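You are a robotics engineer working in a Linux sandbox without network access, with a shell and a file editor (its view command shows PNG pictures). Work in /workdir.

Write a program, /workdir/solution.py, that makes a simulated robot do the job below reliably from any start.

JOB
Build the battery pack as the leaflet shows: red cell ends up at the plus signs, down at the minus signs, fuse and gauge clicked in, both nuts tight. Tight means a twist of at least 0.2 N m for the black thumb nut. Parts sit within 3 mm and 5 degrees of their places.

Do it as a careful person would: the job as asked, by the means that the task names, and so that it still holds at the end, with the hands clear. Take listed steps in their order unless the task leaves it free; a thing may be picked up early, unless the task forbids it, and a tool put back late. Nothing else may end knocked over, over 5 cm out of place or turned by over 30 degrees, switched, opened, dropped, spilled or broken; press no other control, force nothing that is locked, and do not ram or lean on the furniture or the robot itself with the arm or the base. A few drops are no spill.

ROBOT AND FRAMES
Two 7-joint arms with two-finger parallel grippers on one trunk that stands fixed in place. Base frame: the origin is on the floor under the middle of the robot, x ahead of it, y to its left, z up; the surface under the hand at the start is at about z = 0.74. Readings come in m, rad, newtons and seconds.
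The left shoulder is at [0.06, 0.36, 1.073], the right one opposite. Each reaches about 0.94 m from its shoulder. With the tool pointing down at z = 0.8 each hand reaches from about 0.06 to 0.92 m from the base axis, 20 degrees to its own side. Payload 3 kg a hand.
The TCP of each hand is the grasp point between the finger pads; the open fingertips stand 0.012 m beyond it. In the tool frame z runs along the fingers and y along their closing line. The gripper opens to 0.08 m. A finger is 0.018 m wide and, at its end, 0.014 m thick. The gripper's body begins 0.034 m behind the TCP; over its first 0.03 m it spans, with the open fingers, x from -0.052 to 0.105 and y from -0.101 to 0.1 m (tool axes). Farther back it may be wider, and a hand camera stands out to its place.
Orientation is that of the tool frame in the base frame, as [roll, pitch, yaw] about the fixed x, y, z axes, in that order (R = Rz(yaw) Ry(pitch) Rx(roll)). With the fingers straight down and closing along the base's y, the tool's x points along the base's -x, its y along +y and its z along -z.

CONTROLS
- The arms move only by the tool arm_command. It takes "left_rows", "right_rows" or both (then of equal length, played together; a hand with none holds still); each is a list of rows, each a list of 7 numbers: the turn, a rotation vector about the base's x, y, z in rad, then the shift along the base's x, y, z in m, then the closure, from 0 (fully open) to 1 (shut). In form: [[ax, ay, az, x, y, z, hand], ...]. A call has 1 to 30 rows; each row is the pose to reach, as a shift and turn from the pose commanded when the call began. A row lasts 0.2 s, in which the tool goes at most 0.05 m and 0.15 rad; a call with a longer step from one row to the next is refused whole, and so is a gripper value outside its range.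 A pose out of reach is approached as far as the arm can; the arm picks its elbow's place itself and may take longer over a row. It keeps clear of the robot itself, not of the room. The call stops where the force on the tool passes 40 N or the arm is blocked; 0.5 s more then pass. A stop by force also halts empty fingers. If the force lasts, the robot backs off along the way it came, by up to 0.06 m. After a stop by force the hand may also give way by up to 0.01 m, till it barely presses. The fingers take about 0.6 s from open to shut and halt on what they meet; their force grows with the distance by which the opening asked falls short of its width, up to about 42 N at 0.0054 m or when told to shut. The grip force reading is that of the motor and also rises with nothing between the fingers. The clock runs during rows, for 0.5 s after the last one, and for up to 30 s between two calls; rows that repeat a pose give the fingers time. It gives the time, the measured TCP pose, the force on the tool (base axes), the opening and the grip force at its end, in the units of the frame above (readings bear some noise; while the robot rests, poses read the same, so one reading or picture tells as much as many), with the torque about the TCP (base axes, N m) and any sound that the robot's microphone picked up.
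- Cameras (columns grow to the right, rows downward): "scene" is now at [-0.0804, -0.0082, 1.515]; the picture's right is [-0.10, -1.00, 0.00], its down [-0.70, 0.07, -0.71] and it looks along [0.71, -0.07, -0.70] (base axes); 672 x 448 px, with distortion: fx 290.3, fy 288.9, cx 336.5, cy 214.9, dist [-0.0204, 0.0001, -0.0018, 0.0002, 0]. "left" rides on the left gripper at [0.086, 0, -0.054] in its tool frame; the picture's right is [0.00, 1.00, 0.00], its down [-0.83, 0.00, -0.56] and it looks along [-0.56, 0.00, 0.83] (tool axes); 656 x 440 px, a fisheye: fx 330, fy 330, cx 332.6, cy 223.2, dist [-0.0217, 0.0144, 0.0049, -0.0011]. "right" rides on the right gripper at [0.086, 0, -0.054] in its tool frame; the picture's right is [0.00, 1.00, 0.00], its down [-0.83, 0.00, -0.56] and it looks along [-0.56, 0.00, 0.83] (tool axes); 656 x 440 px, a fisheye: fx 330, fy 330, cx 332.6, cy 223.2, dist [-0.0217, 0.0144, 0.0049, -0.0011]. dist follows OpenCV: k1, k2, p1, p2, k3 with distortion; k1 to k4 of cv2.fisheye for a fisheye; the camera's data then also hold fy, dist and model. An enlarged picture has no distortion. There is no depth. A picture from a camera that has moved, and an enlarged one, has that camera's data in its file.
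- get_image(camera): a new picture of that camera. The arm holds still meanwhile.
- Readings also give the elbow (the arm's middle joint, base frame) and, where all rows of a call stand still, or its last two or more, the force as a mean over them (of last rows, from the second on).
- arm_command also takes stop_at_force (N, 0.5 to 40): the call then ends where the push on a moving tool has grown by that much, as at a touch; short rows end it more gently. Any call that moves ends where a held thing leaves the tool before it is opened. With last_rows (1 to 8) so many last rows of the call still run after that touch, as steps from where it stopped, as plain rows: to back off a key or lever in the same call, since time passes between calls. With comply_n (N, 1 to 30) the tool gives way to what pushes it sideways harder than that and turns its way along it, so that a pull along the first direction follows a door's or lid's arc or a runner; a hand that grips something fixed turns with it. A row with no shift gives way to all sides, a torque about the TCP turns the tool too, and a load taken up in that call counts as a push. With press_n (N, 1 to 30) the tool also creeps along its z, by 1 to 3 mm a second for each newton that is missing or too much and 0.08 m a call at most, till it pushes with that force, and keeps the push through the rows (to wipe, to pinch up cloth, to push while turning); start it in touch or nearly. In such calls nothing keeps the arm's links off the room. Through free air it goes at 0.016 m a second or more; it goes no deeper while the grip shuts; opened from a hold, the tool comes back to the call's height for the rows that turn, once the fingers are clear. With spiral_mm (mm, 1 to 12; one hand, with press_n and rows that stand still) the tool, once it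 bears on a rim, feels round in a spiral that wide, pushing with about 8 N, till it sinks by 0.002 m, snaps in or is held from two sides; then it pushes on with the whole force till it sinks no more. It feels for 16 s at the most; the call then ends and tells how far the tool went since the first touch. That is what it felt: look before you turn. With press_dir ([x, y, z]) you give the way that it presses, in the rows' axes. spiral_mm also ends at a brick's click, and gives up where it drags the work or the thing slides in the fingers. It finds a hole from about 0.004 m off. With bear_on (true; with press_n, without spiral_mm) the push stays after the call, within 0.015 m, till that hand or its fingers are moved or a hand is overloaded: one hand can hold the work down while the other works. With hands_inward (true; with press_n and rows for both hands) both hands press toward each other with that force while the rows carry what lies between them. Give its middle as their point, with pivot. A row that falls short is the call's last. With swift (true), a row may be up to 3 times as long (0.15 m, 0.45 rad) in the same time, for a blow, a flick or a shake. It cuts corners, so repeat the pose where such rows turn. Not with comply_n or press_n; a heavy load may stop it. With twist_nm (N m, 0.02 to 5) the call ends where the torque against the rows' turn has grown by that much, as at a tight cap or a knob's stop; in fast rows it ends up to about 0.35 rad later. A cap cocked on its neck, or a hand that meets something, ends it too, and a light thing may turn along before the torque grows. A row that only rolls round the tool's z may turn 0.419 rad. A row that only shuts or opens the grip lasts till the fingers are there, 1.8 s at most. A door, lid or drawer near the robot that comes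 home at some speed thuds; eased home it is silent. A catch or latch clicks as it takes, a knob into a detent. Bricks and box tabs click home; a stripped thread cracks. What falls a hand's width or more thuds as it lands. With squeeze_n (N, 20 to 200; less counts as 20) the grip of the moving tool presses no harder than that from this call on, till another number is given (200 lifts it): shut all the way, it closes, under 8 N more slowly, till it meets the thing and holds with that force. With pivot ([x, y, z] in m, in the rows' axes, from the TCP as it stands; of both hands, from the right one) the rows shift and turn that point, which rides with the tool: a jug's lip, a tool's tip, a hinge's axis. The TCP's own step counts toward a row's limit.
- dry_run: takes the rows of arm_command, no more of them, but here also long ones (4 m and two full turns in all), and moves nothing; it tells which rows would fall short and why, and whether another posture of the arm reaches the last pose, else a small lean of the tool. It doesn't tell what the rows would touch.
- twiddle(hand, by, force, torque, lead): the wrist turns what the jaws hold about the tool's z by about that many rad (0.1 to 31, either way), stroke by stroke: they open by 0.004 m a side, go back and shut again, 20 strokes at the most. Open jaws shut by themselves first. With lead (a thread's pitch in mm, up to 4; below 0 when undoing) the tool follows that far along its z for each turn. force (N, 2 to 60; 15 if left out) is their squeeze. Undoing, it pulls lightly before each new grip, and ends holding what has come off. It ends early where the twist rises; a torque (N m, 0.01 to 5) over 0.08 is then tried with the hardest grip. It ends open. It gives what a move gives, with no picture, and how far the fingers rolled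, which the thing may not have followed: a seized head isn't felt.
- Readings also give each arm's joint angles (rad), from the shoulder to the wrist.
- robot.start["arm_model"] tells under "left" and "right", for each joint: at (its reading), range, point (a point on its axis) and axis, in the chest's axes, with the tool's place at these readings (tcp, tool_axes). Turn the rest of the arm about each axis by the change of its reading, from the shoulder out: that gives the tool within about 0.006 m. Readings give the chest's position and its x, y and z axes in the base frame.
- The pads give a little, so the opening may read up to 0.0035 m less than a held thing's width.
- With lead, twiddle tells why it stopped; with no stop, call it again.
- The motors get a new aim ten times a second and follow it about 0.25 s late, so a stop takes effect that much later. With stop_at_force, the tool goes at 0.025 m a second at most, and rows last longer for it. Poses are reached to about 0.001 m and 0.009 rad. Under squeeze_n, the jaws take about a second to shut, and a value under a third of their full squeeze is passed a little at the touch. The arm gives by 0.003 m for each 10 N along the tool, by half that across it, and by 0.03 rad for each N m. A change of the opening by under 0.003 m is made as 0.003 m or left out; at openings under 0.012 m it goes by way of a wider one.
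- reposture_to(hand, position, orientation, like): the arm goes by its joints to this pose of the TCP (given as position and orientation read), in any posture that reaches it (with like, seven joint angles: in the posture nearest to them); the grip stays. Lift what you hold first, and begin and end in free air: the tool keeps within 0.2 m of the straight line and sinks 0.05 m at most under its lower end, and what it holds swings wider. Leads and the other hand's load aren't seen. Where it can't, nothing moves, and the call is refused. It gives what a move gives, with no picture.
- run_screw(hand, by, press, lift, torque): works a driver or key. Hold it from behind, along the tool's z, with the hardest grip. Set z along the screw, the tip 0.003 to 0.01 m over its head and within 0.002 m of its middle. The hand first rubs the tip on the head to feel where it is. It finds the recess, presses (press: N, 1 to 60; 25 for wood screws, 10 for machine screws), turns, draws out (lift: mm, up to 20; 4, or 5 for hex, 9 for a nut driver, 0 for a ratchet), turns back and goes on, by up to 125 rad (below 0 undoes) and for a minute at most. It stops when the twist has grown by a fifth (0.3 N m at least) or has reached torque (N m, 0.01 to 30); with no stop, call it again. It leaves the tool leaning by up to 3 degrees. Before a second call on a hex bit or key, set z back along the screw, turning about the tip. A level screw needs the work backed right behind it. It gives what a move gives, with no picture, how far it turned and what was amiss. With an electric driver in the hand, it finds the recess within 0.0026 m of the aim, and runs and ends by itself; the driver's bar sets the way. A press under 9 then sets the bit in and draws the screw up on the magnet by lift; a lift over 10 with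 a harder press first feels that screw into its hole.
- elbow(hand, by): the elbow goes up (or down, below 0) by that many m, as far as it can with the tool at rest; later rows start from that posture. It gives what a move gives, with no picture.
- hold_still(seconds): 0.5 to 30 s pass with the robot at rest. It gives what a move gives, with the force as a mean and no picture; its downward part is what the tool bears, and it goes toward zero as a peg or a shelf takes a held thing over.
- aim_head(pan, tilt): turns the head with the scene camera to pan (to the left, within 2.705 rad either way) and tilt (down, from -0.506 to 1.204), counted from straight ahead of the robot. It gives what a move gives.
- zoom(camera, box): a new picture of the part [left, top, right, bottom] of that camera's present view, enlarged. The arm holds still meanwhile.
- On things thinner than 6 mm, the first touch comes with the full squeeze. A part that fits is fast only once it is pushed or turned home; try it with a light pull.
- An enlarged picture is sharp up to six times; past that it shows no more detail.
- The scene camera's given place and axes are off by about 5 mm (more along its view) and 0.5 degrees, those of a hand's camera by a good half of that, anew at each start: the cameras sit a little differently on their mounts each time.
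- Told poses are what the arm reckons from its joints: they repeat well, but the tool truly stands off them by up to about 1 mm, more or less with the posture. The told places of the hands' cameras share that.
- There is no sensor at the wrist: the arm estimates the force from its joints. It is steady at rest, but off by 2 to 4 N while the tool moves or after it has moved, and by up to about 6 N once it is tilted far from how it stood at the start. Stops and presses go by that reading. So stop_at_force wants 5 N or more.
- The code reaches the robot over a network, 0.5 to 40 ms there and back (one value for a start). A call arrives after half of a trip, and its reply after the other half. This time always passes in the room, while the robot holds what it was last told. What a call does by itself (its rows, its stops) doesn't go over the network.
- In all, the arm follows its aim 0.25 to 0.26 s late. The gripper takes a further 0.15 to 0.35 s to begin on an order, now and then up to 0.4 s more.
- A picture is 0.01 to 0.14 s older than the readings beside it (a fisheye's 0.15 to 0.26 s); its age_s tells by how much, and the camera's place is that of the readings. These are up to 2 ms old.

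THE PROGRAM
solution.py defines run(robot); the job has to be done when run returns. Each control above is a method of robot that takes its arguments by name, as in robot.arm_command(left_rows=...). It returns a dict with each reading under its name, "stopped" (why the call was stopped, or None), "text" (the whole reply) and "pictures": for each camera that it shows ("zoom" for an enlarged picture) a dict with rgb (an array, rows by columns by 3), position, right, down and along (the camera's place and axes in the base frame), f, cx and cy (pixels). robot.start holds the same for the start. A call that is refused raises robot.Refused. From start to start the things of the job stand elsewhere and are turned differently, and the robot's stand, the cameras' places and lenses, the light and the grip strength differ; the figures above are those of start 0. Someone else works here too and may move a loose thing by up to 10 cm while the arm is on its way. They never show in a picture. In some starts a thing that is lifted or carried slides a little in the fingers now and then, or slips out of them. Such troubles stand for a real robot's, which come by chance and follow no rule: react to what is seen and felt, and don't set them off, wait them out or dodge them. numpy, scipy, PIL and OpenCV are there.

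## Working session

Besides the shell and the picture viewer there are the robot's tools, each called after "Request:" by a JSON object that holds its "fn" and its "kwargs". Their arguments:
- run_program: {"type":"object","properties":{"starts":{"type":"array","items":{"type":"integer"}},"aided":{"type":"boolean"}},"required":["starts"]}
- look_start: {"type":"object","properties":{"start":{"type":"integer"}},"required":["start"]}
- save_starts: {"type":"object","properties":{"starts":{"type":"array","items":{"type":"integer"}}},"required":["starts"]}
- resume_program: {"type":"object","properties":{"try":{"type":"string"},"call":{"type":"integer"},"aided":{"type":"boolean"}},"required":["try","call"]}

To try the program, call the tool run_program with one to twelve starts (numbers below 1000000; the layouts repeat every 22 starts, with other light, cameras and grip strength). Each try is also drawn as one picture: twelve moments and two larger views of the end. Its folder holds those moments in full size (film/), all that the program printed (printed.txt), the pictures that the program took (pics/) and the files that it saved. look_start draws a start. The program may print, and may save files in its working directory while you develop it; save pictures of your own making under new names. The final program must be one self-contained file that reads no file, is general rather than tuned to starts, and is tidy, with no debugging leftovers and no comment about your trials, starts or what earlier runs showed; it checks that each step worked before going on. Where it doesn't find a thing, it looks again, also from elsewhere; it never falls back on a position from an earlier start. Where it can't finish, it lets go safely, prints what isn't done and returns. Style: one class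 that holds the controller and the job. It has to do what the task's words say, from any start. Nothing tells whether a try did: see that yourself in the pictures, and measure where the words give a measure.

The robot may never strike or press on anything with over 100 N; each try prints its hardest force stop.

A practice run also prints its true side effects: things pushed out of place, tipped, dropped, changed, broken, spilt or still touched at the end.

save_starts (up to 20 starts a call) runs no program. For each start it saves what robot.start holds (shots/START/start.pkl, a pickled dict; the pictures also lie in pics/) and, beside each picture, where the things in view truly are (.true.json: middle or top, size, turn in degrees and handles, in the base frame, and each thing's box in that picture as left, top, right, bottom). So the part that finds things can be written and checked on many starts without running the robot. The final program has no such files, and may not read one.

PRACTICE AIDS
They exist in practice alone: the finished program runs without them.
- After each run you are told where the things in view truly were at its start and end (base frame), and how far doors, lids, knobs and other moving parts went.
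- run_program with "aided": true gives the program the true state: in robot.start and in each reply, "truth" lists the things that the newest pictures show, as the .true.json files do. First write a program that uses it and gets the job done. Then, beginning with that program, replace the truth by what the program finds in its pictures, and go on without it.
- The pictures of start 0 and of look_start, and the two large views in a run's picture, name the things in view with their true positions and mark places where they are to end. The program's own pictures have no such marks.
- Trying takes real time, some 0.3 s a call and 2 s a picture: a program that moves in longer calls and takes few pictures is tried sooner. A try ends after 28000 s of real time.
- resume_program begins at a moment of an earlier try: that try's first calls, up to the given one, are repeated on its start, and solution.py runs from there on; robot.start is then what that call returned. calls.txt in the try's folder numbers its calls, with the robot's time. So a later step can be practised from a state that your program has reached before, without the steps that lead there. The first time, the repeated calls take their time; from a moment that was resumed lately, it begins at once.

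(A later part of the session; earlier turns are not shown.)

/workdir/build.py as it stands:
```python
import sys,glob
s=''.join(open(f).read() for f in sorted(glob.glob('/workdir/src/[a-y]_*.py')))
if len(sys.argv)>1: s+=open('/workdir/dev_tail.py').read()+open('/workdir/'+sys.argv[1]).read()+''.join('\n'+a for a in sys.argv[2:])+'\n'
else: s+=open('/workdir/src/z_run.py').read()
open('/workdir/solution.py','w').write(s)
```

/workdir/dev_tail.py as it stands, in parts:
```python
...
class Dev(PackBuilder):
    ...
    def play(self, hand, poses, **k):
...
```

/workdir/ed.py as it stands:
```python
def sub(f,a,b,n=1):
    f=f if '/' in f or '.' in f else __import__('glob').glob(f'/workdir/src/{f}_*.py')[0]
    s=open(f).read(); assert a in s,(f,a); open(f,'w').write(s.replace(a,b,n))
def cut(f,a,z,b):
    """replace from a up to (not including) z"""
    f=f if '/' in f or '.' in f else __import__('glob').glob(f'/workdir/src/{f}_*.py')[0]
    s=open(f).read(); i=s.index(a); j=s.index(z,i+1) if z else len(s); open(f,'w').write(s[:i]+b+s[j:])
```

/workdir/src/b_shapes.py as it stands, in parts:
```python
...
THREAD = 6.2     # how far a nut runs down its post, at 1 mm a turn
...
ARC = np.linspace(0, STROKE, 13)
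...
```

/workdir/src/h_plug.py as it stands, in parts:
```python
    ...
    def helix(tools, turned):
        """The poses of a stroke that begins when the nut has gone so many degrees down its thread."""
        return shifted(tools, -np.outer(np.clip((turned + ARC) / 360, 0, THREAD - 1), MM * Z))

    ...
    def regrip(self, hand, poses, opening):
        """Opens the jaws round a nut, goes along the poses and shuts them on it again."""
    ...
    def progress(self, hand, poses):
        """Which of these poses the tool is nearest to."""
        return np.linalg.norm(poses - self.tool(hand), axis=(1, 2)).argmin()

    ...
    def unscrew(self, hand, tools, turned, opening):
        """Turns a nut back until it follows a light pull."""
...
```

```bash
cd /workdir; ls; cat src/h_plug.py
```

```text
__pycache__
bad0.pkl
bad1.pkl
bak
build.py
c1.py
c2.py
d1.py
d2.py
d3.py
dev_tail.py
dimfit.py
dims.py
drop.py
e1.py
e2.py
e3.py
e_1.py
ed.py
ex.py
final_055.py
full.py
g1.py
g10.py
g11.py
g12.py
g13.py
g2.py
g3.py
g4.py
g5.py
g6.py
g7.py
g8.py
g9.py
h1.py
ik.py
lg.py
lo.sh
lv.py
m0.txt
m1.py
m1.txt
m2.py
m3.py
m4.py
m5.py
m6.py
m7.py
m8.py
mont.py
o1.py
o2.py
o3.py
o4.py
o5.py
o6.py
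o7.py
o8.py
off.py
p1.py
p2.py
p3.py
p4.py
p5.py
p6.py
p7.py
pics
q1.py
q2.py
q3.py
q4.py
q5.py
q6.py
q7.py
q8.py
q9.py
r1.py
r2.py
runs
s1.py
shots
solution.py
src
st.py
start0
surveys.pkl
t1.py
t11.py
t12.py
t13.py
t2.py
t3.py
t4.py
t5.py
t6.py
t7.py
t8.py
t9.py
tr.py
tri.py
v
vf.py
vl.py
vp.py
vq.py
vu.py
w1.py
w2.py
w3.py
w4.py
w5.py
w6.py
w7.py
w8.py
w9.py
x1.py
x2.py
x3.py
x4.py
x5.py
x6.py

    # ------------------------------------------------------------ plugging in

    def distance(self, hand, tools):
        """How near a hand comes to the other one at each of these poses."""
        other = self.OTHER[hand]
        points = np.vstack([self.finger_points(0.08), self.finger_points(0.0), self.palm_skin])[::3]
        tree = cKDTree(carry(self.tool(other), points))
        return tree.query(carry(tools, points), distance_upper_bound=0.2)[0].min(1)

    def insight(self, model, place, view, others):
        """How firmly a view fixes a model's shifts (by mm) and turns (by degrees), as an information matrix."""
        line = self.outline(model, place, view, others)
        slopes = np.stack([((self.pixels(view, carry(nudged(place, change), line["point"])) - line["pixel"])
                            * line["normal"]).sum(1) for change in np.diag(spreads(np.ones(6)))], 1)
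        return slopes.T @ (slopes * line["weight"][:, None])

    def watch(self, hand, seat):
        """Brings the free hand to where its camera adds most to the view of the hand that holds a plug."""
        other, (part, grip), view = self.OTHER[hand], self.held[hand], self.snap(hand, seat[:3, 3], 0.03)
        model, place, relief = self.models[part["kind"]], view["tool"] @ inverse(grip), self.relief([part])
        others = self.around(seat[:3, 3], part, 0.25)
        known = self.insight(model, place, view, others) + np.diag([1, 1, 1, 0.1, 0.1, 0.1])
        tips = np.array([[1, 0, 0, 0, -0.12, 0], [0, 1, 0, 0.12, 0, 0], [0, 0, 0, 0, 0, 0.12]])
        options = []
        for distance in (0.2, 0.27, 0.35):
            tools, costs = self.viewpoints(other, seat[:3, 3], distance, relief, 48)
            tools, costs = tools[np.isfinite(costs)], costs[np.isfinite(costs)]
            for tool, cost, gap in zip(tools, costs, self.distance(other, tools)):
                if gap > 0.05:
                    eye = dict(view, pose=self.eye(other, tool), f=2000, centre=np.zeros(2))
                    eye["centre"] = 328 - self.pixels(eye, seat[:3, 3])
                    doubt = np.linalg.inv(known + self.insight(model, place, eye, others))
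                    slots = self.outline(self.models["socket"], seat, eye, others + [(model, place)])
                    options.append((0.15 * cost + 0.5 * np.log(np.trace(tips @ doubt @ tips.T)) - slots["seen"], tool))
        for _, tool in sorted(options, key=lambda option: option[0])[:20]:
            poses = self.route(other, tool, relief, 0.08)
            if poses and self.distance(other, np.array(poses)).min() > 0.04:
                self.closure[other] = 0.0
                self.follow(other, poses)
                return True
        return False

    def line_up(self, hand, base, socket, hands):
        """Measures the held plug and the thing it goes into with these hands' cameras.

        Returns the tool's pose at which the plug is home."""
        part, grip = self.held[hand]
        model, tool, about = self.models[part["kind"]], self.tool(hand), pose((base["place"] @ socket)[:3, 3])
        views = [self.snap(eye, about[:3, 3] + 6 * MM * Z, 0.028) for eye in hands]
        plug = tool @ inverse(grip)

        def scene(values):
            sights = []
            for view in views:
                error = nudged(pose(), values[12:] * (view["hand"] != hand), about)
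                below = (self.models[base["kind"]], error @ nudged(base["place"], values[:6], about))
                above = (model, error @ nudged(plug, values[6:12]))
                fingers = [(screen, error @ where) for screen, where in views[0]["screens"]]
                sights += [(*below, view, [above, self.item(self.the("holder"))] + fingers),
                           (*above, view, [below] + fingers)]
            return sights

        spread = spreads((1, 1, 1, 0.5, 0.5, 0.5, 1.5, 1.5, 1.5, 3, 3, 3, 1.5, 1.5, 1.5, 0.2, 0.2, 0.2))
        sight, best = unit(plug[:3, 3] - views[0]["pose"][:3, 3]), (0.0, np.zeros(18))
        for pitch, slide in product((0, 10, -10), (0, 3, -3, 6, -6)) if len(views) > 1 else [(0, 0)]:
            if best[0] < 0.75:
                guess = nudged(shifted(plug, slide * MM * sight), pitch * DEG * np.append(0 * Y, Y), tool)
                start = np.pad(np.append((guess - plug)[:3, 3], turn_of(guess @ inverse(plug))), 6)
                values, share = self.adjust(scene, spread, np.array([3, 2, 1.4, 1, 0.6, 0.4, 0.4]) * MM, start)
                shares = [self.fit(model, place, [view], others, [0.05] * 6, 0.4)[1]
                          for _, place, view, others in scene(values)[1::2]]
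                best = max(best, (np.mean(shares) * (share > 0.4) - 10 * np.linalg.norm(values[6:9]), values),
                           key=lambda fit: fit[0])
        self.held[hand] = (part, inverse(nudged(plug, best[1][6:12])) @ tool)
        base["place"] = nudged(base["place"], best[1][:6], about)
        return base["place"] @ socket @ self.held[hand][1]

    def feed(self, hand, home, start, firmly):
        """Steps the tool straight down toward home; firmly, until the plug snaps in. Returns whether it is in.

        The board rocks if the push strays toward its front, so the arm's sideways give is made good at each step."""
        give = 0.15 * MM * (Z + home[:3, 2] * home[2, 2]) * [1, 1, 0]
        unloaded, trim = self.force(hand)[2], (self.aim[hand] - home)[:3, 3] * [1, 1, 0]
        height, load, off, free = start, 0.0, self.tool(hand)[:3, 3] - home[:3, 3], start
        while load < (24 if firmly else 4) and height > (-22 if firmly else -0.5) * MM:
            trim += 0.5 * (0.4 * MM * self.holder[:3, 1] * (firmly and load > 3) - off) * [1, 1, 0]
            stop = self.play(hand, [shifted(home, trim + height * Z - give * max(0, load - 2))] * 2)
            if stop or self.now.get("heard"):
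                break
            load, off = self.force(hand)[2] - unloaded, self.tool(hand)[:3, 3] - home[:3, 3]
            height -= (0.8 if load < 5 else 1.3) * MM
            free = off[2] if load < 5.5 else free
            if load > 14 and free - off[2] < 0.5 * MM:
                break
        return "snap" in str(self.now.get("heard")) if firmly else self.tool(hand)[2, 3] < home[2, 3] + 1.5 * MM

    def plug(self, hand, base, socket):
        """Puts the held plug into the board or the stand, at the place socket in that thing's frame."""
        kind, firmly = self.held[hand][0]["kind"], base["kind"] == "board"
        clear = (10 if firmly else 7) * MM
        self.hover(hand, base["place"] @ socket)
        self.glide(hand, shifted(self.line_up(hand, base, socket, [hand]), (clear + 4 * MM) * Z), 0.01, rest=2)
        hands = [hand] + [self.OTHER[hand]] * self.watch(hand, base["place"] @ socket)
        for _ in range(4):
            for _ in range(2):
                home = self.line_up(hand, base, socket, hands)
                self.glide(hand, shifted(home, clear * Z), 5 * MM, rest=2)
                self.settle(hand)
            if self.feed(hand, home, clear - 0.8 * MM, firmly):
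                return
            self.glide(hand, shifted(home, clear * Z), 2 * MM, rest=2)
        raise RuntimeError(f"the {kind} does not go into the {base['kind']}")

    # ------------------------------------------------------------ screwing on

    @staticmethod
    def helix(tools, turned):
        """The poses of a stroke that begins when the nut has gone so many degrees down its thread."""
        return shifted(tools, -np.outer(np.clip((turned + ARC) / 360, 0, THREAD - 1), MM * Z))

    def start_nut(self, hand, place):
        """Sets the held nut on its post; returns the tool's poses for a stroke about that."""
        view, height = self.hover(hand, place @ spun(STROKE / 2))
        place = self.drift(hand, view, self.item(self.the("holder")), place[:3, 3]) @ place
        tools = place @ spun(STROKE / 2 - ARC) @ self.held[hand][1]
        self.glide(hand, shifted(tools[0], height * Z), 0.02, rest=1)
        self.settle(hand)
        for _ in range(2):
            above = self.lower(hand, shifted(tools[0], -4 * MM * Z), MM, 5) - 4 * MM
            if above < MM:
                break
        if above < -2.5 * MM:
            raise RuntimeError("the nut has missed its post")
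        return shifted(tools, (above - 0.8 * MM) * Z)

    def regrip(self, hand, poses, opening):
        """Opens the jaws round a nut, goes along the poses and shuts them on it again."""
        self.let_go(hand, opening)
        self.play(hand, poses)
        self.set_jaws(hand, 0)
        if self.opening(hand) < 0.02:
            self.set_jaws(hand, opening)
            raise RuntimeError("the nut has fallen off its post")

    def progress(self, hand, poses):
        """Which of these poses the tool is nearest to."""
        return np.linalg.norm(poses - self.tool(hand), axis=(1, 2)).argmin()

    def screw_on(self, hand, place, opening):
        """Turns the held nut onto its post, stroke by stroke, until it is tight; one that binds is taken off."""
        tools = self.start_nut(hand, shifted(place, THREAD * MM * Z))
        held, turned, stalls = self.held[hand], 0.0, 0
        for _ in range(46):
            poses = self.helix(tools, turned)
            stop = self.play(hand, poses[1:], twist_nm=0.3 if turned < 360 * (THREAD + 2.3) else 0.23)
            reached = self.progress(hand, poses)
            turned += ARC[reached]
            stalls = stalls + 1 if "torque" in str(stop) and ARC[reached] < 40 else 0
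            if stalls == 3:
                break
            self.regrip(hand, poses[reached::-1], opening)
        if stalls < 3 or turned < 360 * (THREAD - 1):
            self.unscrew(hand, tools, turned, opening)
            self.held[hand] = held
            raise RuntimeError("the nut did not run down its thread")

    def unscrew(self, hand, tools, turned, opening):
        """Turns a nut back until it follows a light pull."""
        for stroke in range(1, 33):
            left = min(turned, 360 * THREAD) - stroke * STROKE
            poses = self.helix(tools, left)
            self.regrip(hand, poses[self.progress(hand, poses):], opening)
            self.play(hand, poses[-2::-1])
            if left < 30 and not self.glide(hand, shifted(tools[0], 0.012 * Z), MM, stop_at_force=6):
                return
        self.set_jaws(hand, opening)
        raise TimeoutError("a nut is stuck on its post")
```

```bash
cd /workdir; cat r2.py; ls runs | tail -8; for d in $(ls -d runs/06[2-4]*); do echo == $d; grep -i -n "twiddle\|rolled\|twist" $d/printed.txt $d/log.txt 2>/dev/null | cut -c1-400 | tail -5; done; cat g13.py; grep -n "STROKE\|^ARC\|THREAD" src/a_head.py
```

```text
def run(robot):
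    b = Dev(robot, '/workdir/runs/061_start106/state580.pkl'); h = 'right'; b.screwing = None
    b.aim = {k: b.tool(k) for k in b.SIDES}; b.closure[h] = 1.0
    b.parts = [p for p in b.parts if p['built']]
    b.set_jaws(h, .033); b.rise(h, .04)
    post = b.the('holder')['place'] @ pose(np.append(POSTS[1], 110.5) * MM)
    def true():
        keep = b.now; r = robot.zoom(camera=h, box=[230, 200, 430, 400]); b.now = keep
        n = [t for t in r.get('truth', []) if 'nut' in t['name']]
        return min(n, key=lambda t: np.linalg.norm(np.array(t['centre'][:2]) - post[:2, 3]))['yaw'] if n else None
    def go(lean, z=4):
        g = pinches((0, 0, z), Y, 25.2, [lean], sides=[1])[0][0]
        T = post @ spun(np.arange(0, 360, 15)) @ g
        rel = b.relief(); c = np.max([b.strain(h, post @ spun(np.arange(0, 360, 15) - a) @ g, rel) for a in (0, 45, 90)], 0)
        t0 = T[c.argmin()]; b.travel(h, shifted(t0, .03 * Z), .033); b.glide(h, t0, .01, rest=1)
        return lambda a: post @ spun(-a) @ inverse(post) @ t0
    def stroke(name, at, rows=12, end=90, shut=True, **k):
        if shut: b.set_jaws(h, 0)
        else: b.closure[h] = 1.0
        stop = b.play(h, [at(a) for a in np.linspace(0, end, rows + 1)[1:]], **k); f = b.now[h + '_grip_force'], b.now[h + '_ft_torque'][2]
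        b.set_jaws(h, .033); b.glide(h, at(0)); print(name, true(), f, bool(stop), b.last.get('heard') or '')
    at = go(0); print('start', true())
    b.glide(h, at(90)); b.set_jaws(h, 0); b.glide(h, at(0)); b.set_jaws(h, .033); print('undone', true())
    b.call('arm_command', right_rows=b.rows(h, [b.aim[h]]), squeeze_n=20)
    for k in range(3): stroke('sq20', at)
    b.call('arm_command', right_rows=b.rows(h, [b.aim[h]]), squeeze_n=200)
    for k in range(2): stroke('usual', at, twist_nm=0.3)
    for k in range(2): stroke('full', at)
    stroke('slow', at, 30)
    stroke('fast', at, 4)
    for k in range(2): stroke('impact', at, shut=False)
    r = robot.twiddle(hand=h, by=3, torque=0.6, force=60); b.now = r; b.aim[h] = b.tool(h); print('twiddle', true())
    b.set_jaws(h, .033); b.rise(h, .03); at = go(22)
    b.glide(h, at(90)); b.set_jaws(h, 0); b.glide(h, at(0)); b.set_jaws(h, .033); print('undone', true())
    for k in range(3): stroke('lean22', at)
061_start107
061_start108
061_start109
061_start120
061_start99
062_start106
063_start106
064_start106
== runs/062_start106
== runs/063_start106
runs/063_start106/printed.txt:8:[917] ['fingers rolled: 0.035', 'strokes: 2', 'stopped: the twist at the wrist rose to the torque asked for'] [0.02, -0.09, 0.06]
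runs/063_start106/printed.txt:9:[917] ['fingers rolled: 3.002', 'strokes: 2'] [0.12, 0.06, 0.17]
runs/063_start106/log.txt:61:PRINT ['fingers rolled: 0.035', 'strokes: 2', 'stopped: the twist at the wrist rose to the torque asked for'] [0.02, -0.09, 0.06]
runs/063_start106/log.txt:62:PRINT ['fingers rolled: 3.002', 'strokes: 2'] [0.12, 0.06, 0.17]
== runs/064_start106
runs/064_start106/printed.txt:14:[632] twiddle 54.0
runs/064_start106/log.txt:40:PRINT twiddle 54.0
import glob,re
for r in sorted(glob.glob('runs/05[4-8]_start*')+glob.glob('runs/06*_start*')):
    hand=''
    for l in open(r+'/log.txt'):
        if 'HOP nut' in l: hand=l.split('HOP nut ')[1][0]
        if 'strokes' in l:
            S=l.split('strokes')[1].split()
            if not S: continue
            a=[int(s.split('!')[1])+7 if '!' in s else 90 for s in S];t=[float(s.split('(')[0]) for s in S]
            k=[i for i,s in enumerate(S) if '!' in s]
            free=[x for x,s in zip(t[:22],S) if '!' not in s]
            import numpy as np
            if len(S)>29 or len(k)>4 or np.std(free)>.1: print(r[5:],hand,len(S),f'{sum(a)/360:.1f} sd{np.std(free):.2f}',' '.join(f"{i}:{S[i].split('!')[1]}" for i in k))
```

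```bash
cd /workdir; cat src/i_job.py src/z_run.py; cat dev_tail.py
```

```text
    # ------------------------------------------------------------ the job

    def steps(self, base):
        """The leaflet's steps as (name, kind, seats), for a holder that stands at base."""
        bases = dict.fromkeys(SEATS, base) | dict(holder=self.holder)
        return [(name, kind, [bases[kind] @ pose(np.append(at, SEATS[kind]) * MM) @ stand for at in places])
                for name, kind, places, stand in STEPS]

    def loose(self, kind, seat):
        """The parts that are yet to be fitted; of the cells, those that stand the wrong way up come last."""
        parts = [part for part in self.parts if part["kind"] == kind and not part["built"]]
        return [part for part in parts if kind != "cell" or part["place"][2, 2] * seat[2, 2] > -0.5] or parts

    def vacant(self, kind, seats):
        """The seats in which no part has been built in."""
        return [seat for seat in seats if not any(
            part["built"] and part["kind"] == kind and np.linalg.norm(part["place"][:2, 3] - seat[:2, 3]) < 0.008
            for part in self.parts)]

    def goals(self, kind, seats):
        """The places over these seats at which a part may be let go, with their costs."""
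        lifts = np.array(self.kinds[kind].get("lifts", [0])) * MM
        return (np.array([shifted(seat, lift * Z) for seat in seats for lift in lifts]),
                np.tile(lifts - lifts[0], len(seats)) / 0.01)

    def next_hop(self, kind, seats):
        """The best hop that brings a loose part of this kind nearer to one of the seats, or clears its way."""
        parts = self.loose(kind, seats[0])
        parts = [part for part in parts if part["place"][2, 3] > self.holder[2, 3] + 0.037
                 and np.linalg.norm((part["place"] - seats[0])[:2, 3]) < 0.1] or parts
        for planner in (lambda part: self.plan(part, *self.goals(kind, seats)),
                        lambda part: self.askew(kind, part["place"]) > 10 and self.turn_over(part),
                        self.unblock, self.turn_over, self.tow):
            hops = list(filter(None, map(planner, parts)))
            if hops:
                return min(hops, key=lambda hop: hop["cost"])
        return None

    def move_aside(self, part, aside=lambda places: np.ones(len(places), bool)):
        """The best hop of a part to a free place, among those that aside allows."""
        seats = [seat for _, kind, seats in self.steps(self.holder) if kind == part["kind"] for seat in seats]
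        return self.plan(part, *self.goals(part["kind"], seats), aside)

    def access(self, part, without=(), extra=()):
        """The least cost of taking a part in any way, with the hand and the tool's pose for that."""
        facts, relief = self.kinds[part["kind"]], self.relief([part, *without], extra)
        ways = [facts[name] for name in ("grips", "rough") if name in facts]
        if self.askew(part["kind"], part["place"]) > 10:
            ways.append(self.grabs(part))
        options = [(cost.min(), hand, tools.reshape(-1, 4, 4)[cost.argmin()]) for grips in ways
                   for hand, cost, tools in zip(self.SIDES, *self.taking(part, grips, relief))]
        return min(options, key=lambda option: option[0])

    def unblock(self, part):
        """A hop that takes a neighbour out of the way of the hand that is to take this part; None if none does."""
        empty = sum(other["built"] for other in self.parts) == 1
        others = [other for other in self.parts
                  if other is not part and (not other["built"] or empty and other["kind"] == "holder")]
        others.sort(key=lambda other: np.linalg.norm((other["place"] - part["place"])[:2, 3]))
        enough = min(self.access(part)[0] - 1, 100)
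        for group in [[other] for other in others[:4]] + [others[:count] for count in (2, 3, 4, 6, None)]:
            cost, hand, tool = self.access(part, group)
            fingers = cKDTree(carry(tool, np.vstack([self.finger_points(0.04), self.palm_skin])))
            wrist = cKDTree(self.posture(hand, tool[None])[0][0])

            def room(other, places):
                points = carry(places, self.kinds[other["kind"]]["skin"])
                return np.minimum(fingers.query(points)[0], wrist.query(points)[0] - BALL - 0.01).min(-1)

            blocking = [other for other in group if cost < enough and room(other, other["place"]) < 0.02]
            for least, other in product((0.035, 0.02), blocking):
                hop = self.move_aside(other, lambda places: room(other, places) > least)
                if hop:
                    return hop
        return None

    def make_room(self):
        """Moves the parts that the growing pack would put out of reach, while the holder can still give way."""
        kinds, pack = [], []
        for _, kind, seats in self.steps(self.holder):
            for _ in range(6):
                gone = [part for part in self.parts if part["kind"] in kinds]
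                shut_in = [part for part in self.loose(kind, seats[0]) if kind not in ("holder", "cell")
                           and self.access(part, gone, pack)[0] > min(self.access(part)[0] + HOP, 100)]
                hop = shut_in and (self.move_aside(shut_in[0]) or self.unblock(shut_in[0]))
                if not hop:
                    break
                self.perform(hop)
            kinds.append(kind)
            pack += [(self.models[kind], seat) for seat in seats]

    def deliver(self, hop):
        """Brings the held part to the hop's place, by the means that suit it."""
        hand, place, kind, holder = hop["hand"], hop["place"], hop["part"]["kind"], self.the("holder")
        if hop["purpose"] == "stage":
            self.set_down(hand, place, hop["rough"])
        elif kind == "holder":
            if self.set_down(hand, place, False) > 0.5 * MM:
                self.let_go(hand, hop["width"] + PLAY)
                self.rub_in(hand, holder)
        elif hop["purpose"] == "nest" and kind == "fuse":
            stand = dict(kind="stand", place=self.spot(*FUSE_STAND))
            self.plug(hand, stand, inverse(stand["place"]) @ place)
        elif hop["purpose"] == "nest":
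            self.put(hand, place, min(self.scenery, key=lambda item: np.linalg.norm((item[1] - place)[:2, 3])))
        elif kind == "nut":
            self.screw_on(hand, place, hop["width"] + PLAY)
        elif kind in SOCKETS:
            self.plug(hand, self.the("board"), inverse(holder["place"] @ pose(SEATS["board"] * MM * Z)) @ place)
        elif kind == "link":
            self.put(hand, place, (self.models["frame"], holder["place"] @ pose(SEATS["frame"] * MM * Z)))
        else:
            self.put(hand, place, self.item(holder))

    def resting(self, hop, seats):
        """Where a part should come to rest when it is let go at the end of a hop."""
        kind, place = hop["part"]["kind"], hop["place"]
        if hop["purpose"] == "goal":
            seat = min(seats, key=lambda seat: np.linalg.norm((seat - place)[:2, 3]))
            return pose(seat[:3, 3], place[:3, :3])
        return self.spot(*FUSE_STAND) if hop["purpose"] == "nest" and kind == "fuse" else place

    def locate(self, part, place, views):
        """Fits a part that has just been let go near this place; returns where it is and how well that matches."""
        kind, loosely = part["kind"], len(views) > 1
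        spread = (2, 2, 3 if loosely else 0.4, 2 + 3 * loosely, 2 + 3 * loosely, 4)
        guesses = [place] + [part["place"]] * loosely
        if kind == "nut":
            guesses = [guess @ turned for guess in guesses for turned in spun([0, 10, 20])]
        others = self.around(place[:3, 3], part)
        return max((self.fit(self.models[kind], guess, views, others, spread, finest=0.6 if kind == "nut" else 0.3)
                    for guess in guesses), key=lambda finding: finding[1])

    def review(self, hop, seats, delivered):
        """Looks at how the part has come to lie; it counts as built only if it is seen in its seat."""
        part, kind = hop["part"], hop["part"]["kind"]
        near = np.linalg.norm((part["place"] - hop["place"])[:2, 3]) < 0.01
        arrived = delivered or near and kind not in FASTENERS
        place = self.resting(hop, seats) if arrived else part["place"]
        middle, radius = self.middle(kind, place), self.kinds[kind]["radius"] + 0.012
        found, match = self.locate(part, place, [self.snap(hop["hand"], middle, radius)])
        aloft = not arrived and self.gap(self.relief([part])[5], place, self.kinds[kind]["skin"]) > 0.02
        if not aloft and (match < 0.45 or not self.sits(kind, found, place)):
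            views = [self.look(middle, radius, 0.2, (0.45, side, -1)) for side in (0.55, -0.55)]
            found, match = self.locate(part, place, list(filter(None, views))) if any(views) else (found, match)
        if match < 0.4 or aloft:
            self.forget(part)
        else:
            part["built"] = arrived and hop["purpose"] == "goal" and self.sits(kind, found, place)
            part["place"] = found if arrived and hop["purpose"] == "goal" else self.settled(kind, found)

    def sits(self, kind, place, seat):
        """Whether a part at this place is well within the bounds of its seat."""
        moved, turned = self.apart(kind, place, seat)
        return moved < 2.5 * MM and turned < 0.7 if kind == "holder" else moved < 4 * MM and turned < 5

    def perform(self, hop, seats=()):
        """Carries out a hop. After a mishap the part is set down, or looked for, and left for a new try."""
        hand, taken, delivered = hop["hand"], False, False
        try:
            if hop["purpose"] == "drag":
                return self.drag(hop)
            taken = self.take(hop)
            if taken:
                hop["part"]["built"] = False
                self.deliver(hop)
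                self.let_go(hand, hop["width"] + PLAY)
                delivered = True
        except RuntimeError as mishap:
            print(mishap)
            hop["part"]["failed"].append(hop["take"])
            if self.held[hand]:
                self.hold_on(hand)
        if taken:
            self.retire(self.OTHER[hand])
            self.rise(hand, 0.045)
            self.review(hop, seats, delivered)

    def hold_on(self, hand):
        """Empties a hand after a mishap: what it still holds is set down on the mat."""
        try:
            self.play(hand, [self.aim[hand]] * 4)
            if self.opening(hand) > 2 * MM:
                self.park(hand)
        except RuntimeError:
            self.play(hand, [self.aim[hand]] * 4)
            if self.opening(hand) > 2 * MM:
                raise
        self.let_go(hand, self.opening(hand) + 0.03 * bool(self.held[hand]))

    def carry_out(self, step):
        """Fills the seats of one of the leaflet's steps."""
        (name, kind, seats), doubted = self.steps(self.the("holder")["place"])[step], False
        for _ in range(12 + 4 * len(seats)):
            for part in self.loose(kind, seats[0]):
                part["built"] = kind not in FASTENERS and any(
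                    self.sits(kind, part["place"], seat) for seat in self.vacant(kind, seats))
            if not self.vacant(kind, seats):
                return
            hop = self.next_hop(kind, self.vacant(kind, seats))
            if hop:
                self.perform(hop, seats)
            elif doubted:
                raise RuntimeError(f"there is no way to fit the {name}")
            else:
                doubted = True
                for part in self.loose(kind, seats[0]):
                    self.forget(part)
                self.seek(self.holder[:3, 3])
        if self.vacant(kind, seats):
            raise RuntimeError(f"too many tries at the {name}")

    def build(self):
        """Does the whole job, and tells what is left undone if it can't."""
        step = 0
        try:
            self.survey()
            self.make_room()
            for step in range(len(STEPS)):
                self.carry_out(step)
            print("The pack is built.")
        except Exception as trouble:
            print(f"Stopped: {trouble}. Not done: {', '.join(name for name, *_ in STEPS[step:])}.")
        for hand in self.SIDES:
            try:
                if self.held[hand]:
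                    self.hold_on(hand)
                self.retire(hand)
            except (RuntimeError, self.robot.Refused) as trouble:
                print(f"The {hand} hand could not be cleared: {trouble}.")


def run(robot):
    PackBuilder(robot).build()


import pickle, os, time, sys, traceback
np.set_printoptions(precision=1, suppress=True, linewidth=170)
def lean_of(t): return int(round(np.linalg.norm(swing_and_yaw(t)[0]) / DEG))
class Dev(PackBuilder):
    count = 0; stops = set()
    KEEP = ('arm_model', 'holder', 'offset', 'skew', 'mount', 'parts', 'held', 'aim', 'closure', 'arrivals', 'leaflet', 'mat_colour', 'count', 'lens')
    def __init__(self, robot, state=None):
        global print
        print = lambda *a, p=print: (self.out.write('PRINT ' + ' '.join(map(str, a)) + '\n'), p(f'[{self.count}]', *a))
        self.out = open('log.txt', 'w'); self.fits = []; self.views = []; self.t0 = time.time(); self.quiet = 0
        self.arm_model = robot.start.get('arm_model')
        if state:
            S = pickle.load(open(state, 'rb')); start = robot.start
            robot.start = dict(start, pictures=S['lens'], arm_model=S['arm_model']); robot.start.setdefault('chest position', [0.0003, 0.0001, 1.0728])
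        super().__init__(robot)
        if state:
            self.__dict__.update(S); self.lay_out()
            if 'holder' in self.missing(): self.parts.insert(0, dict(kind='holder', place=self.holder, built=True, failed=[]))
    def save(self, why=''):
        pickle.dump({k: getattr(self, k) for k in self.KEEP}, open(f'state{self.count}.pkl', 'wb')); self.say('STATE', self.count, why)
    def say(self, *a, loud=False):
        t = ' '.join(f'{x:.2f}' if isinstance(x, (float, np.floating)) else str(x) for x in a)
        self.out.write(f"[{self.count} {self.now['time']:.0f}s] {t}\n"); self.out.flush()
        if loud: print(t)
    def loc(self, p):
        q = inverse(self.holder) @ p
        return f"{q[:3, 3] * 1e3} tilt {np.degrees(np.arccos(min(1, abs(q[2, 2])))):.1f} yaw {np.degrees(np.arctan2(*q[1::-1, 0 if abs(q[2, 0]) < .8 else 2])):.1f}"
    def call(self, control, **arguments):
        reply = super().call(control, **arguments)
        self.count += 1
        extra = {k: v for k, v in reply.items() if k not in ('text', 'pictures', 'truth', 'time', 'stopped') and not k.startswith(('left', 'right', 'chest', 'head')) and v}
        extra.pop('stop', 0); extra = {k: v for k, v in extra.items() if not k.startswith(('stop', 'the left tool', 'the right tool'))}
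        if reply.get('stopped') and ('stop_at_force' not in arguments or '40' in reply['stopped']) or extra: self.say('  reply:', str(reply.get('stopped')).split('): ')[-1].split(';')[0][:120], str(extra)[:300])
        self.last = reply
        if reply.get('stopped') and reply['stopped'][:60] not in self.stops: self.stops.add(reply['stopped'][:60]); self.say('  stoptext', reply['stopped'][:300])
        for h in self.SIDES:
            if h + '_rows' in arguments and self.arm_model and self.last_relief and self.holder is not None: self.wristlog(h)
        if control in ('elbow', 'reposture_to'): h = arguments['hand']; self.say('  ' + control, h, self.contortion(h, self.joints(h)), np.array(self.now[h + '_joint angles']), 'tool moved', np.linalg.norm((self.tool(h) - self.aim[h])[:3, 3]) * 1e3)
        return reply
    last_relief = None; least_room = (1, 0)
    def relief(self, *a, **k):
        r = super().relief(*a, **k)
        if sys._getframe(1).f_code.co_name == 'surroundings': self.last_relief = r
        return r
    def rehearse(self, *a):
        r = super().rehearse(*a); self.ills.append(round(float(r), 1)); return r
    def route(self, hand, *a):
        self.ills = []; r = super().route(hand, *a)
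        if len(self.ills) != 1 or self.ills[0] > 1: self.say('  route', hand, r is not None, self.ills)
        return r
    def wristlog(self, h):
        M = self.arm_model[h]; T = np.eye(4); J = []
        for p, a, q0, q in zip(M['point'], M['axis'], M['at'], self.now[h + '_joint angles']):
            p, a = np.array(p), unit(np.array(a)); J.append((carry(T, p) + [0, 0, 1.0728], T[:3, :3] @ a)); R = turn(a * (q - q0)); T = T @ pose(p - R @ p, R)
        guess = self.posture(h, self.tool(h)[None])[0][0]; hinge = J[5][1] * np.sign(M['axis'][5][1]) * -self.SIDES[h]; fore = J[4][1] * np.sign(M['axis'][4][0])
        balls = J[4][0] + BALLS @ np.array([hinge, fore]); real, told = self.headroom(self.last_relief, balls), self.headroom(self.last_relief, guess)
        self.least_room = min(self.least_room, (round(float(real), 3), self.count))
        if min(real, told) < 0.025: self.say('  wrist', h, 'room', real * 1e3, 'model', told * 1e3, 'lean', lean_of(self.tool(h)), 'ball off', (balls - guess)[2] * 1e3)
    def view_of(self, hand, picture):
        v = super().view_of(hand, picture); v['number'] = self.count + 0; v['age'] = picture.get('age_s', 0); v['width'] = self.opening(hand)
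        self.views.append({k: x for k, x in v.items() if k not in ('log', 'screens')})
        return v
    def fit(self, model, place, views, others=(), *a, **k):
        r = super().fit(model, place, views, others, *a, **k)
        if not self.quiet:
            name = lambda m: next((n for n, x in self.models.items() if x is m), None)
            self.fits.append(dict(view=[v['number'] for v in views], kind=name(model), start=place, place=r[0], share=r[1], others=[(name(m), p) for m, p in others if name(m)]))
            d = r[0] @ inverse(place)
            if not self.mute: self.say('    fit', name(model), 'v', *[v['number'] for v in views], r[1], 'moved', (r[0][:3, 3] - place[:3, 3]) * 1e3, turn_of(d) / DEG)
        return r
    def hush(name):
        def f(self, *a, **k):
            self.quiet += 1
            try: return getattr(PackBuilder, name)(self, *a, **k)
            finally: self.quiet -= 1
        return f
    scan, calibrate, find_leaflet, find_holder = map(hush, ('scan', 'calibrate', 'find_leaflet', 'find_holder'))
    def study(self, kind, place, *a):
        r = super().study(kind, place, *a); self.say('  study', kind, self.loc(r[0]), r[1]); return r
    def forget(self, part):
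        self.say('FORGET', part['kind'], self.loc(part['place']), loud=True); super().forget(part)
        self.say('  now', self.parts[-1]['kind'], self.loc(self.parts[-1]['place']), 'missing', self.missing(), loud=True)
    def lower(self, hand, goal, *a, **k):
        r = super().lower(hand, goal, *a, **k)
        self.say('  lower', 'STOP' if self.last['stopped'] else '', 'short', r * 1e3, 'xy', (self.tool(hand) - goal)[:2, 3] * 1e3, 'F', np.array(self.now[hand + '_ft_force'])); return r
    def press(self, hand, force, *a, **k):
        t = self.tool(hand); r = super().press(hand, force, *a, **k)
        self.say('  press', force, k, 'moved', (self.tool(hand) - t)[:3, 3] * 1e3, 'F', np.array(self.now[hand + '_ft_force'])); return r
    def rub(self, hand, shifts):
        t = self.tool(hand); super().rub(hand, shifts)
        self.say('  rub', 'STOP' if self.last['stopped'] else '', 'asked', shifts[-1] * 1e3, 'moved', (self.tool(hand) - t)[:3, 3] * 1e3, 'F', np.array(self.now[hand + '_ft_force']), loud=True)
    def set_jaws(self, hand, o):
        super().set_jaws(hand, o); self.screwing or self.say('  jaws', o * 1e3, '->', self.opening(hand) * 1e3)
    def perform(self, hop, *a):
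        self.save()
        self.say('HOP', hop['part']['kind'], hop['hand'], hop['purpose'], 'rough' * int(hop.get('rough', 0)), 'cost', hop['cost'], 'lean', lean_of(hop['take']), lean_of(hop['place'] @ inverse(hop['part']['place']) @ hop['take']), 'from', self.loc(hop['part']['place']), 'real', int(time.time() - self.t0))
        r = super().perform(hop, *a)
        self.say('  ended', self.loc(hop['part']['place']), 'built' * bool(hop['part']['built'])); return r
    def adjust(self, scene, spread, *a, **k):
        r = super().adjust(scene, spread, *a, **k)
        if len(spread) == 18: self.lined = scene(r[0]), r[0], r[1]
        return r
    def line_up(self, hand, base, k, hands):
        r = super().line_up(hand, base, k, hands); sights, values, share = self.lined
        name = lambda m: next((n for n, x in self.models.items() if x is m), None)
        for m, p, v, o in sights:
            self.fits.append(dict(view=[v['number']], kind=name(m), start=p, place=p, share=share, others=[(name(m), p) for m, p in o if name(m)]))
        q = inverse(base['place'] @ k) @ self.tool(hand) @ inverse(self.held[hand][1]) @ pose(-6.9 * MM * Z)
        self.say('  line_up', share, 'tip', q[:3, 3] * 1e3, turn_of(q) / DEG, 'values', values / spreads(np.ones(18))); return r
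    feeding = film = None
    def feed(self, hand, home, *a):
        self.feeding = home; self.trace = []
        try: r = super().feed(hand, home, *a)
        finally: self.feeding = None; self.say('  fed', ' '.join(self.trace))
        self.say('  feed ->', r); return r
    def play(self, hand, poses, **k):
        r = super().play(hand, poses, **k)
        if self.screwing is not None and 'twist_nm' in k:
            f = self.force(hand); self.screwing.append(f"{self.now[hand + '_ft_torque'][2]:.2f}({np.hypot(*f[:2]):.0f},{f[2]:.0f})" + (f"!{np.linalg.norm(turn_of(inverse(poses[0]) @ self.tool(hand))) / DEG:.0f}" if r else ''))
        if self.feeding is not None:
            H = self.holder[:3, :3].T; o = H @ (self.tool(hand) - self.feeding)[:3, 3] * 1e3; f = H @ self.force(hand)
            self.trace.append(f'{o[2]:.1f}:{f[2]:.0f}({o[0]:.1f},{o[1]:.1f}|{f[0]:.0f},{f[1]:.0f})')
            if self.film and f[2] > self.film:
                keep = self.now; self.film = f[2] + 4; [self.snap(h, self.feeding[:3, 3] - 0.012 * Z, 0.028) for h in self.SIDES]; self.now = keep; self.trace.append(f'<{self.count}>')
        return r
    def check_grip(self, hand, *a):
        g = self.held[hand][1]; n = len(self.fits); self.mute = 1
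        try: super().check_grip(hand, *a)
        finally:
            self.mute = 0; d = inverse(self.held[hand][1]) @ inverse(inverse(g))
            self.say('  grip', self.held[hand][0]['kind'], 'v', a[0]['number'], 'best', max(f['share'] for f in self.fits[n:]), 'n', len(self.fits) - n, 'moved', (inverse(self.held[hand][1]) - inverse(g))[:3, 3] * 1e3, turn_of(d) / DEG)
    mute = 0
    def locate(self, part, place, views):
        self.mute = 1; r = super().locate(part, place, views); self.mute = 0
        self.say('  locate v', *[v['number'] for v in views], r[1], self.loc(r[0]), 'off', self.apart(part['kind'], r[0], place)[0] * 1e3); return r
    def screw_on(self, *a):
        self.screwing = []
        try: super().screw_on(*a)
        finally: self.say('  strokes', ' '.join(self.screwing)); self.screwing = None
    screwing = None
    def park(self, hand):
        self.say('PARK', loud=True); super().park(hand)
    def dump(self):
        keep = {k: v for k, v in self.__dict__.items() if k in ('holder', 'offset', 'skew', 'mount', 'parts', 'views', 'fits', 'held')}
        pickle.dump(keep, open('dump.pkl', 'wb'))
```

```bash
cd /workdir; ls runs/061_start104; grep -n "STROKE *=\|^ARC\|THREAD *=" src/*.py; for d in runs/061_start*; do echo $d; grep strokes $d/log.txt | awk '{s=""; for(i=NF-5;i<=NF;i++) s=s" "$i; print NF-3, s}'; done; sed -n 1,60p runs/064_start106/printed.txt
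```

```text
calls.txt
dump.pkl
film
film.png
log.txt
pics
printed.txt
solution.py
state113.pkl
state128.pkl
state149.pkl
state164.pkl
state178.pkl
state192.pkl
state206.pkl
state220.pkl
state233.pkl
state246.pkl
state260.pkl
state274.pkl
state287.pkl
state305.pkl
state339.pkl
state378.pkl
state393.pkl
state430.pkl
state443.pkl
state48.pkl
state561.pkl
state61.pkl
state684.pkl
state75.pkl
state99.pkl
src/b_shapes.py:27:THREAD = 6.2     # how far a nut runs down its post, at 1 mm a turn
src/b_shapes.py:29:STROKE = 90      # by how many degrees a nut is turned with one grip
src/b_shapes.py:30:ARC = np.linspace(0, STROKE, 13)
runs/061_start100
28  -0.18(2,1) -0.07(2,1) -0.09(2,0)!41 -0.02(0,-1)!0 -0.05(1,1)!0 0.00(1,0)!1
30  0.01(1,-1)!41 -0.12(2,1)!21 0.08(2,2)!35 0.03(2,1)!6 0.05(0,0)!16 0.12(4,0)!5
runs/061_start101
27  0.00(1,-0) -0.05(3,-0) 0.07(4,1) -0.15(0,-0)!11 -0.24(1,-0)!6 -0.14(1,-1)!7
27  -0.13(2,-1) -0.08(3,-1) 0.13(2,-0) -0.24(0,1)!9 -0.03(0,-1)!6 -0.22(2,-0)!7
runs/061_start102
29  -0.09(2,-2) -0.10(2,-1) -0.09(1,-1)!56 0.08(3,-1)!5 -0.07(1,1)!12 -0.24(2,-0)!1
29  0.07(4,-2) 0.13(3,-1)!67 0.09(4,-0) -0.25(4,-0)!0 -0.14(2,0)!2 -0.11(2,-1)!2
runs/061_start103
28  -0.01(1,2)!16 -0.02(2,1) -0.04(1,2) 0.06(1,0)!30 -0.14(1,2)!6 -0.12(0,1)!7
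27  0.01(3,1) 0.06(2,1) 0.12(3,2) -0.15(1,1)!26 -0.13(3,1)!18 -0.15(2,1)!17
runs/061_start104
27  0.02(1,1) -0.19(0,-0) 0.16(4,0) -0.16(2,1)!8 -0.12(1,1)!1 -0.27(0,1)!3
28  -0.13(4,0) -0.01(4,1) -0.33(2,0)!70 -0.09(1,-0)!5 -0.08(1,0)!5 -0.14(2,0)!1
runs/061_start105
runs/061_start106
31  -0.23(1,1)!80 -0.22(1,4)!4 0.21(4,1) 0.01(2,1)!3 0.18(2,2)!2 -0.09(1,3)!2
46  0.43(4,2) 0.00(1,1)!3 0.07(2,2) -0.11(4,2)!27 -0.12(2,1)!76 -0.02(1,0)!9
29  -0.06(7,0) -0.17(3,-1)!73 0.10(5,0) -0.25(4,1)!2 -0.28(3,1)!2 0.10(1,1)!10
runs/061_start107
28  -0.01(5,1) 0.07(6,2) 0.09(5,1) -0.05(3,1)!0 0.02(0,2)!2 -0.14(2,2)!12
31  -0.05(2,2)!6 0.23(2,2) -0.06(3,1)!72 -0.07(1,2)!6 -0.10(3,2)!34 -0.26(2,2)!5
runs/061_start108
28  -0.06(2,0) 0.05(4,1) -0.16(1,0)!47 -0.09(3,-1)!1 -0.25(3,0)!3 -0.18(2,-0)!5
27  -0.10(6,1) -0.08(4,-1) -0.02(4,-0) -0.21(5,0)!17 -0.28(3,-0)!0 -0.25(3,1)!3
runs/061_start109
27  0.06(5,-0) 0.02(5,-0) 0.18(5,0) -0.18(2,-0)!10 -0.05(1,-1)!2 -0.07(1,-1)!2
27  0.05(2,1) 0.12(5,1) 0.16(2,0)!82 0.15(0,-0)!3 -0.11(1,0)!15 -0.03(1,-1)!6
runs/061_start120
27  0.04(2,2) 0.08(2,2) -0.07(2,1) -0.19(1,2)!9 0.01(2,2)!7 -0.28(2,2)!6
27  0.01(3,2) 0.07(0,2) 0.13(2,2) -0.46(2,2)!23 -0.26(1,2)!6 -0.21(3,3)!13
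runs/061_start99
28  -0.21(5,1) -0.22(5,2) -0.48(1,2)!56 -0.23(0,1)!6 -0.27(1,2)!7 -0.29(2,2)!7
28  -0.31(2,3) -0.24(0,2) 0.21(4,3) -0.45(6,3)!7 -0.59(4,2)!8 -0.27(4,1)!7
[584] start 64.0
[588] undone 135.0
[593] sq20 77.0 (15.1, 0.01) False 
[597] sq20 75.0 (16.2, 0.1) False 
[601] sq20 74.0 (16.9, 0.09) False 
[606] usual 66.0 (28.0, -0.03) True 
[610] usual 65.0 (27.7, -0.1) True 
[614] full 59.0 (27.7, 0.19) False 
[618] full 59.0 (28.4, 0.23) False 
[622] slow 57.0 (27.5, 0.32) False 
[626] fast 56.0 (28.3, 0.23) False 
[629] impact 56.0 (28.5, 0.33) False 
[632] impact 55.0 (28.7, 0.15) False 
[632] twiddle 54.0
[643] undone 57.0
[647] lean22 56.0 (27.5, 0.21) False 
[651] lean22 55.0 (27.9, -0.04) False 
[655] lean22 54.0 (28.4, 0.22) False awk: cmd. line:1: (FILENAME=- FNR=1) fatal: attempt to access field -2
```

```bash
cd /workdir; cat > e_2.py <<'EOF'
exec(open('/workdir/ed.py').read())
cut('h', '        held, turned, stalls = self.held[hand], 0.0, 0\n', '    def unscrew(', '''        held, turned, stalls = self.held[hand], 0.0, []
        for _ in range(46):
            poses = self.helix(tools, turned)
            stop = self.play(hand, poses[1:], twist_nm=0.3 if turned < 360 * (THREAD + 2.3) else 0.23)
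            reached = self.progress(hand, poses)
            turned += ARC[reached]
            stalls.append("torque" in str(stop) and ARC[reached] < 40)
            stalled = sum(stalls[-7:] if turned > 360 * THREAD else stalls[-3:]) >= 3
            if stalled:
                break
            self.regrip(hand, poses[reached::-1], opening)
        if not stalled or turned < 360 * (THREAD - 1):
            self.unscrew(hand, tools, turned, opening)
            self.held[hand] = held
            raise RuntimeError("the nut did not run down its thread")
        self.tighten(hand, poses, opening)

    def tighten(self, hand, poses, opening):
        """Gives a seated nut its last strokes; as the twist is read roughly, they aim well over what is asked for."""
        for _ in range(3):
            self.regrip(hand, poses[self.progress(hand, poses)::-1], opening)
            self.play(hand, poses[1:], twist_nm=0.5)

''')
EOF
python e_2.py; sed -n '/def screw_on/,$p' src/h_plug.py; awk 'length>120' src/*.py; cp -r src bak/src_065; python build.py full.py; cat full.py
```

```text
    def screw_on(self, hand, place, opening):
        """Turns the held nut onto its post, stroke by stroke, until it is tight; one that binds is taken off."""
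        tools = self.start_nut(hand, shifted(place, THREAD * MM * Z))
        held, turned, stalls = self.held[hand], 0.0, []
        for _ in range(46):
            poses = self.helix(tools, turned)
            stop = self.play(hand, poses[1:], twist_nm=0.3 if turned < 360 * (THREAD + 2.3) else 0.23)
            reached = self.progress(hand, poses)
            turned += ARC[reached]
            stalls.append("torque" in str(stop) and ARC[reached] < 40)
            stalled = sum(stalls[-7:] if turned > 360 * THREAD else stalls[-3:]) >= 3
            if stalled:
                break
            self.regrip(hand, poses[reached::-1], opening)
        if not stalled or turned < 360 * (THREAD - 1):
            self.unscrew(hand, tools, turned, opening)
            self.held[hand] = held
            raise RuntimeError("the nut did not run down its thread")
        self.tighten(hand, poses, opening)

    def tighten(self, hand, poses, opening):
        """Gives a seated nut its last strokes; as the twist is read roughly, they aim well over what is asked for."""
        for _ in range(3):
            self.regrip(hand, poses[self.progress(hand, poses)::-1], opening)
            self.play(hand, poses[1:], twist_nm=0.5)

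    def unscrew(self, hand, tools, turned, opening):
        """Turns a nut back until it follows a light pull."""
        for stroke in range(1, 33):
            left = min(turned, 360 * THREAD) - stroke * STROKE
            poses = self.helix(tools, left)
            self.regrip(hand, poses[self.progress(hand, poses):], opening)
            self.play(hand, poses[-2::-1])
            if left < 30 and not self.glide(hand, shifted(tools[0], 0.012 * Z), MM, stop_at_force=6):
                return
        self.set_jaws(hand, opening)
        raise TimeoutError("a nut is stuck on its post")
def run(robot):
    b = Dev(robot)
    try:
        b.build()
    except Exception:
        print(traceback.format_exc()[-1200:])
    b.save('end'); b.dump(); print('real', int(time.time() - b.t0), 'sim', int(b.now['time']), 'calls', b.count, 'room', b.least_room, 'offset', b.offset['left'] * 1e3)
```

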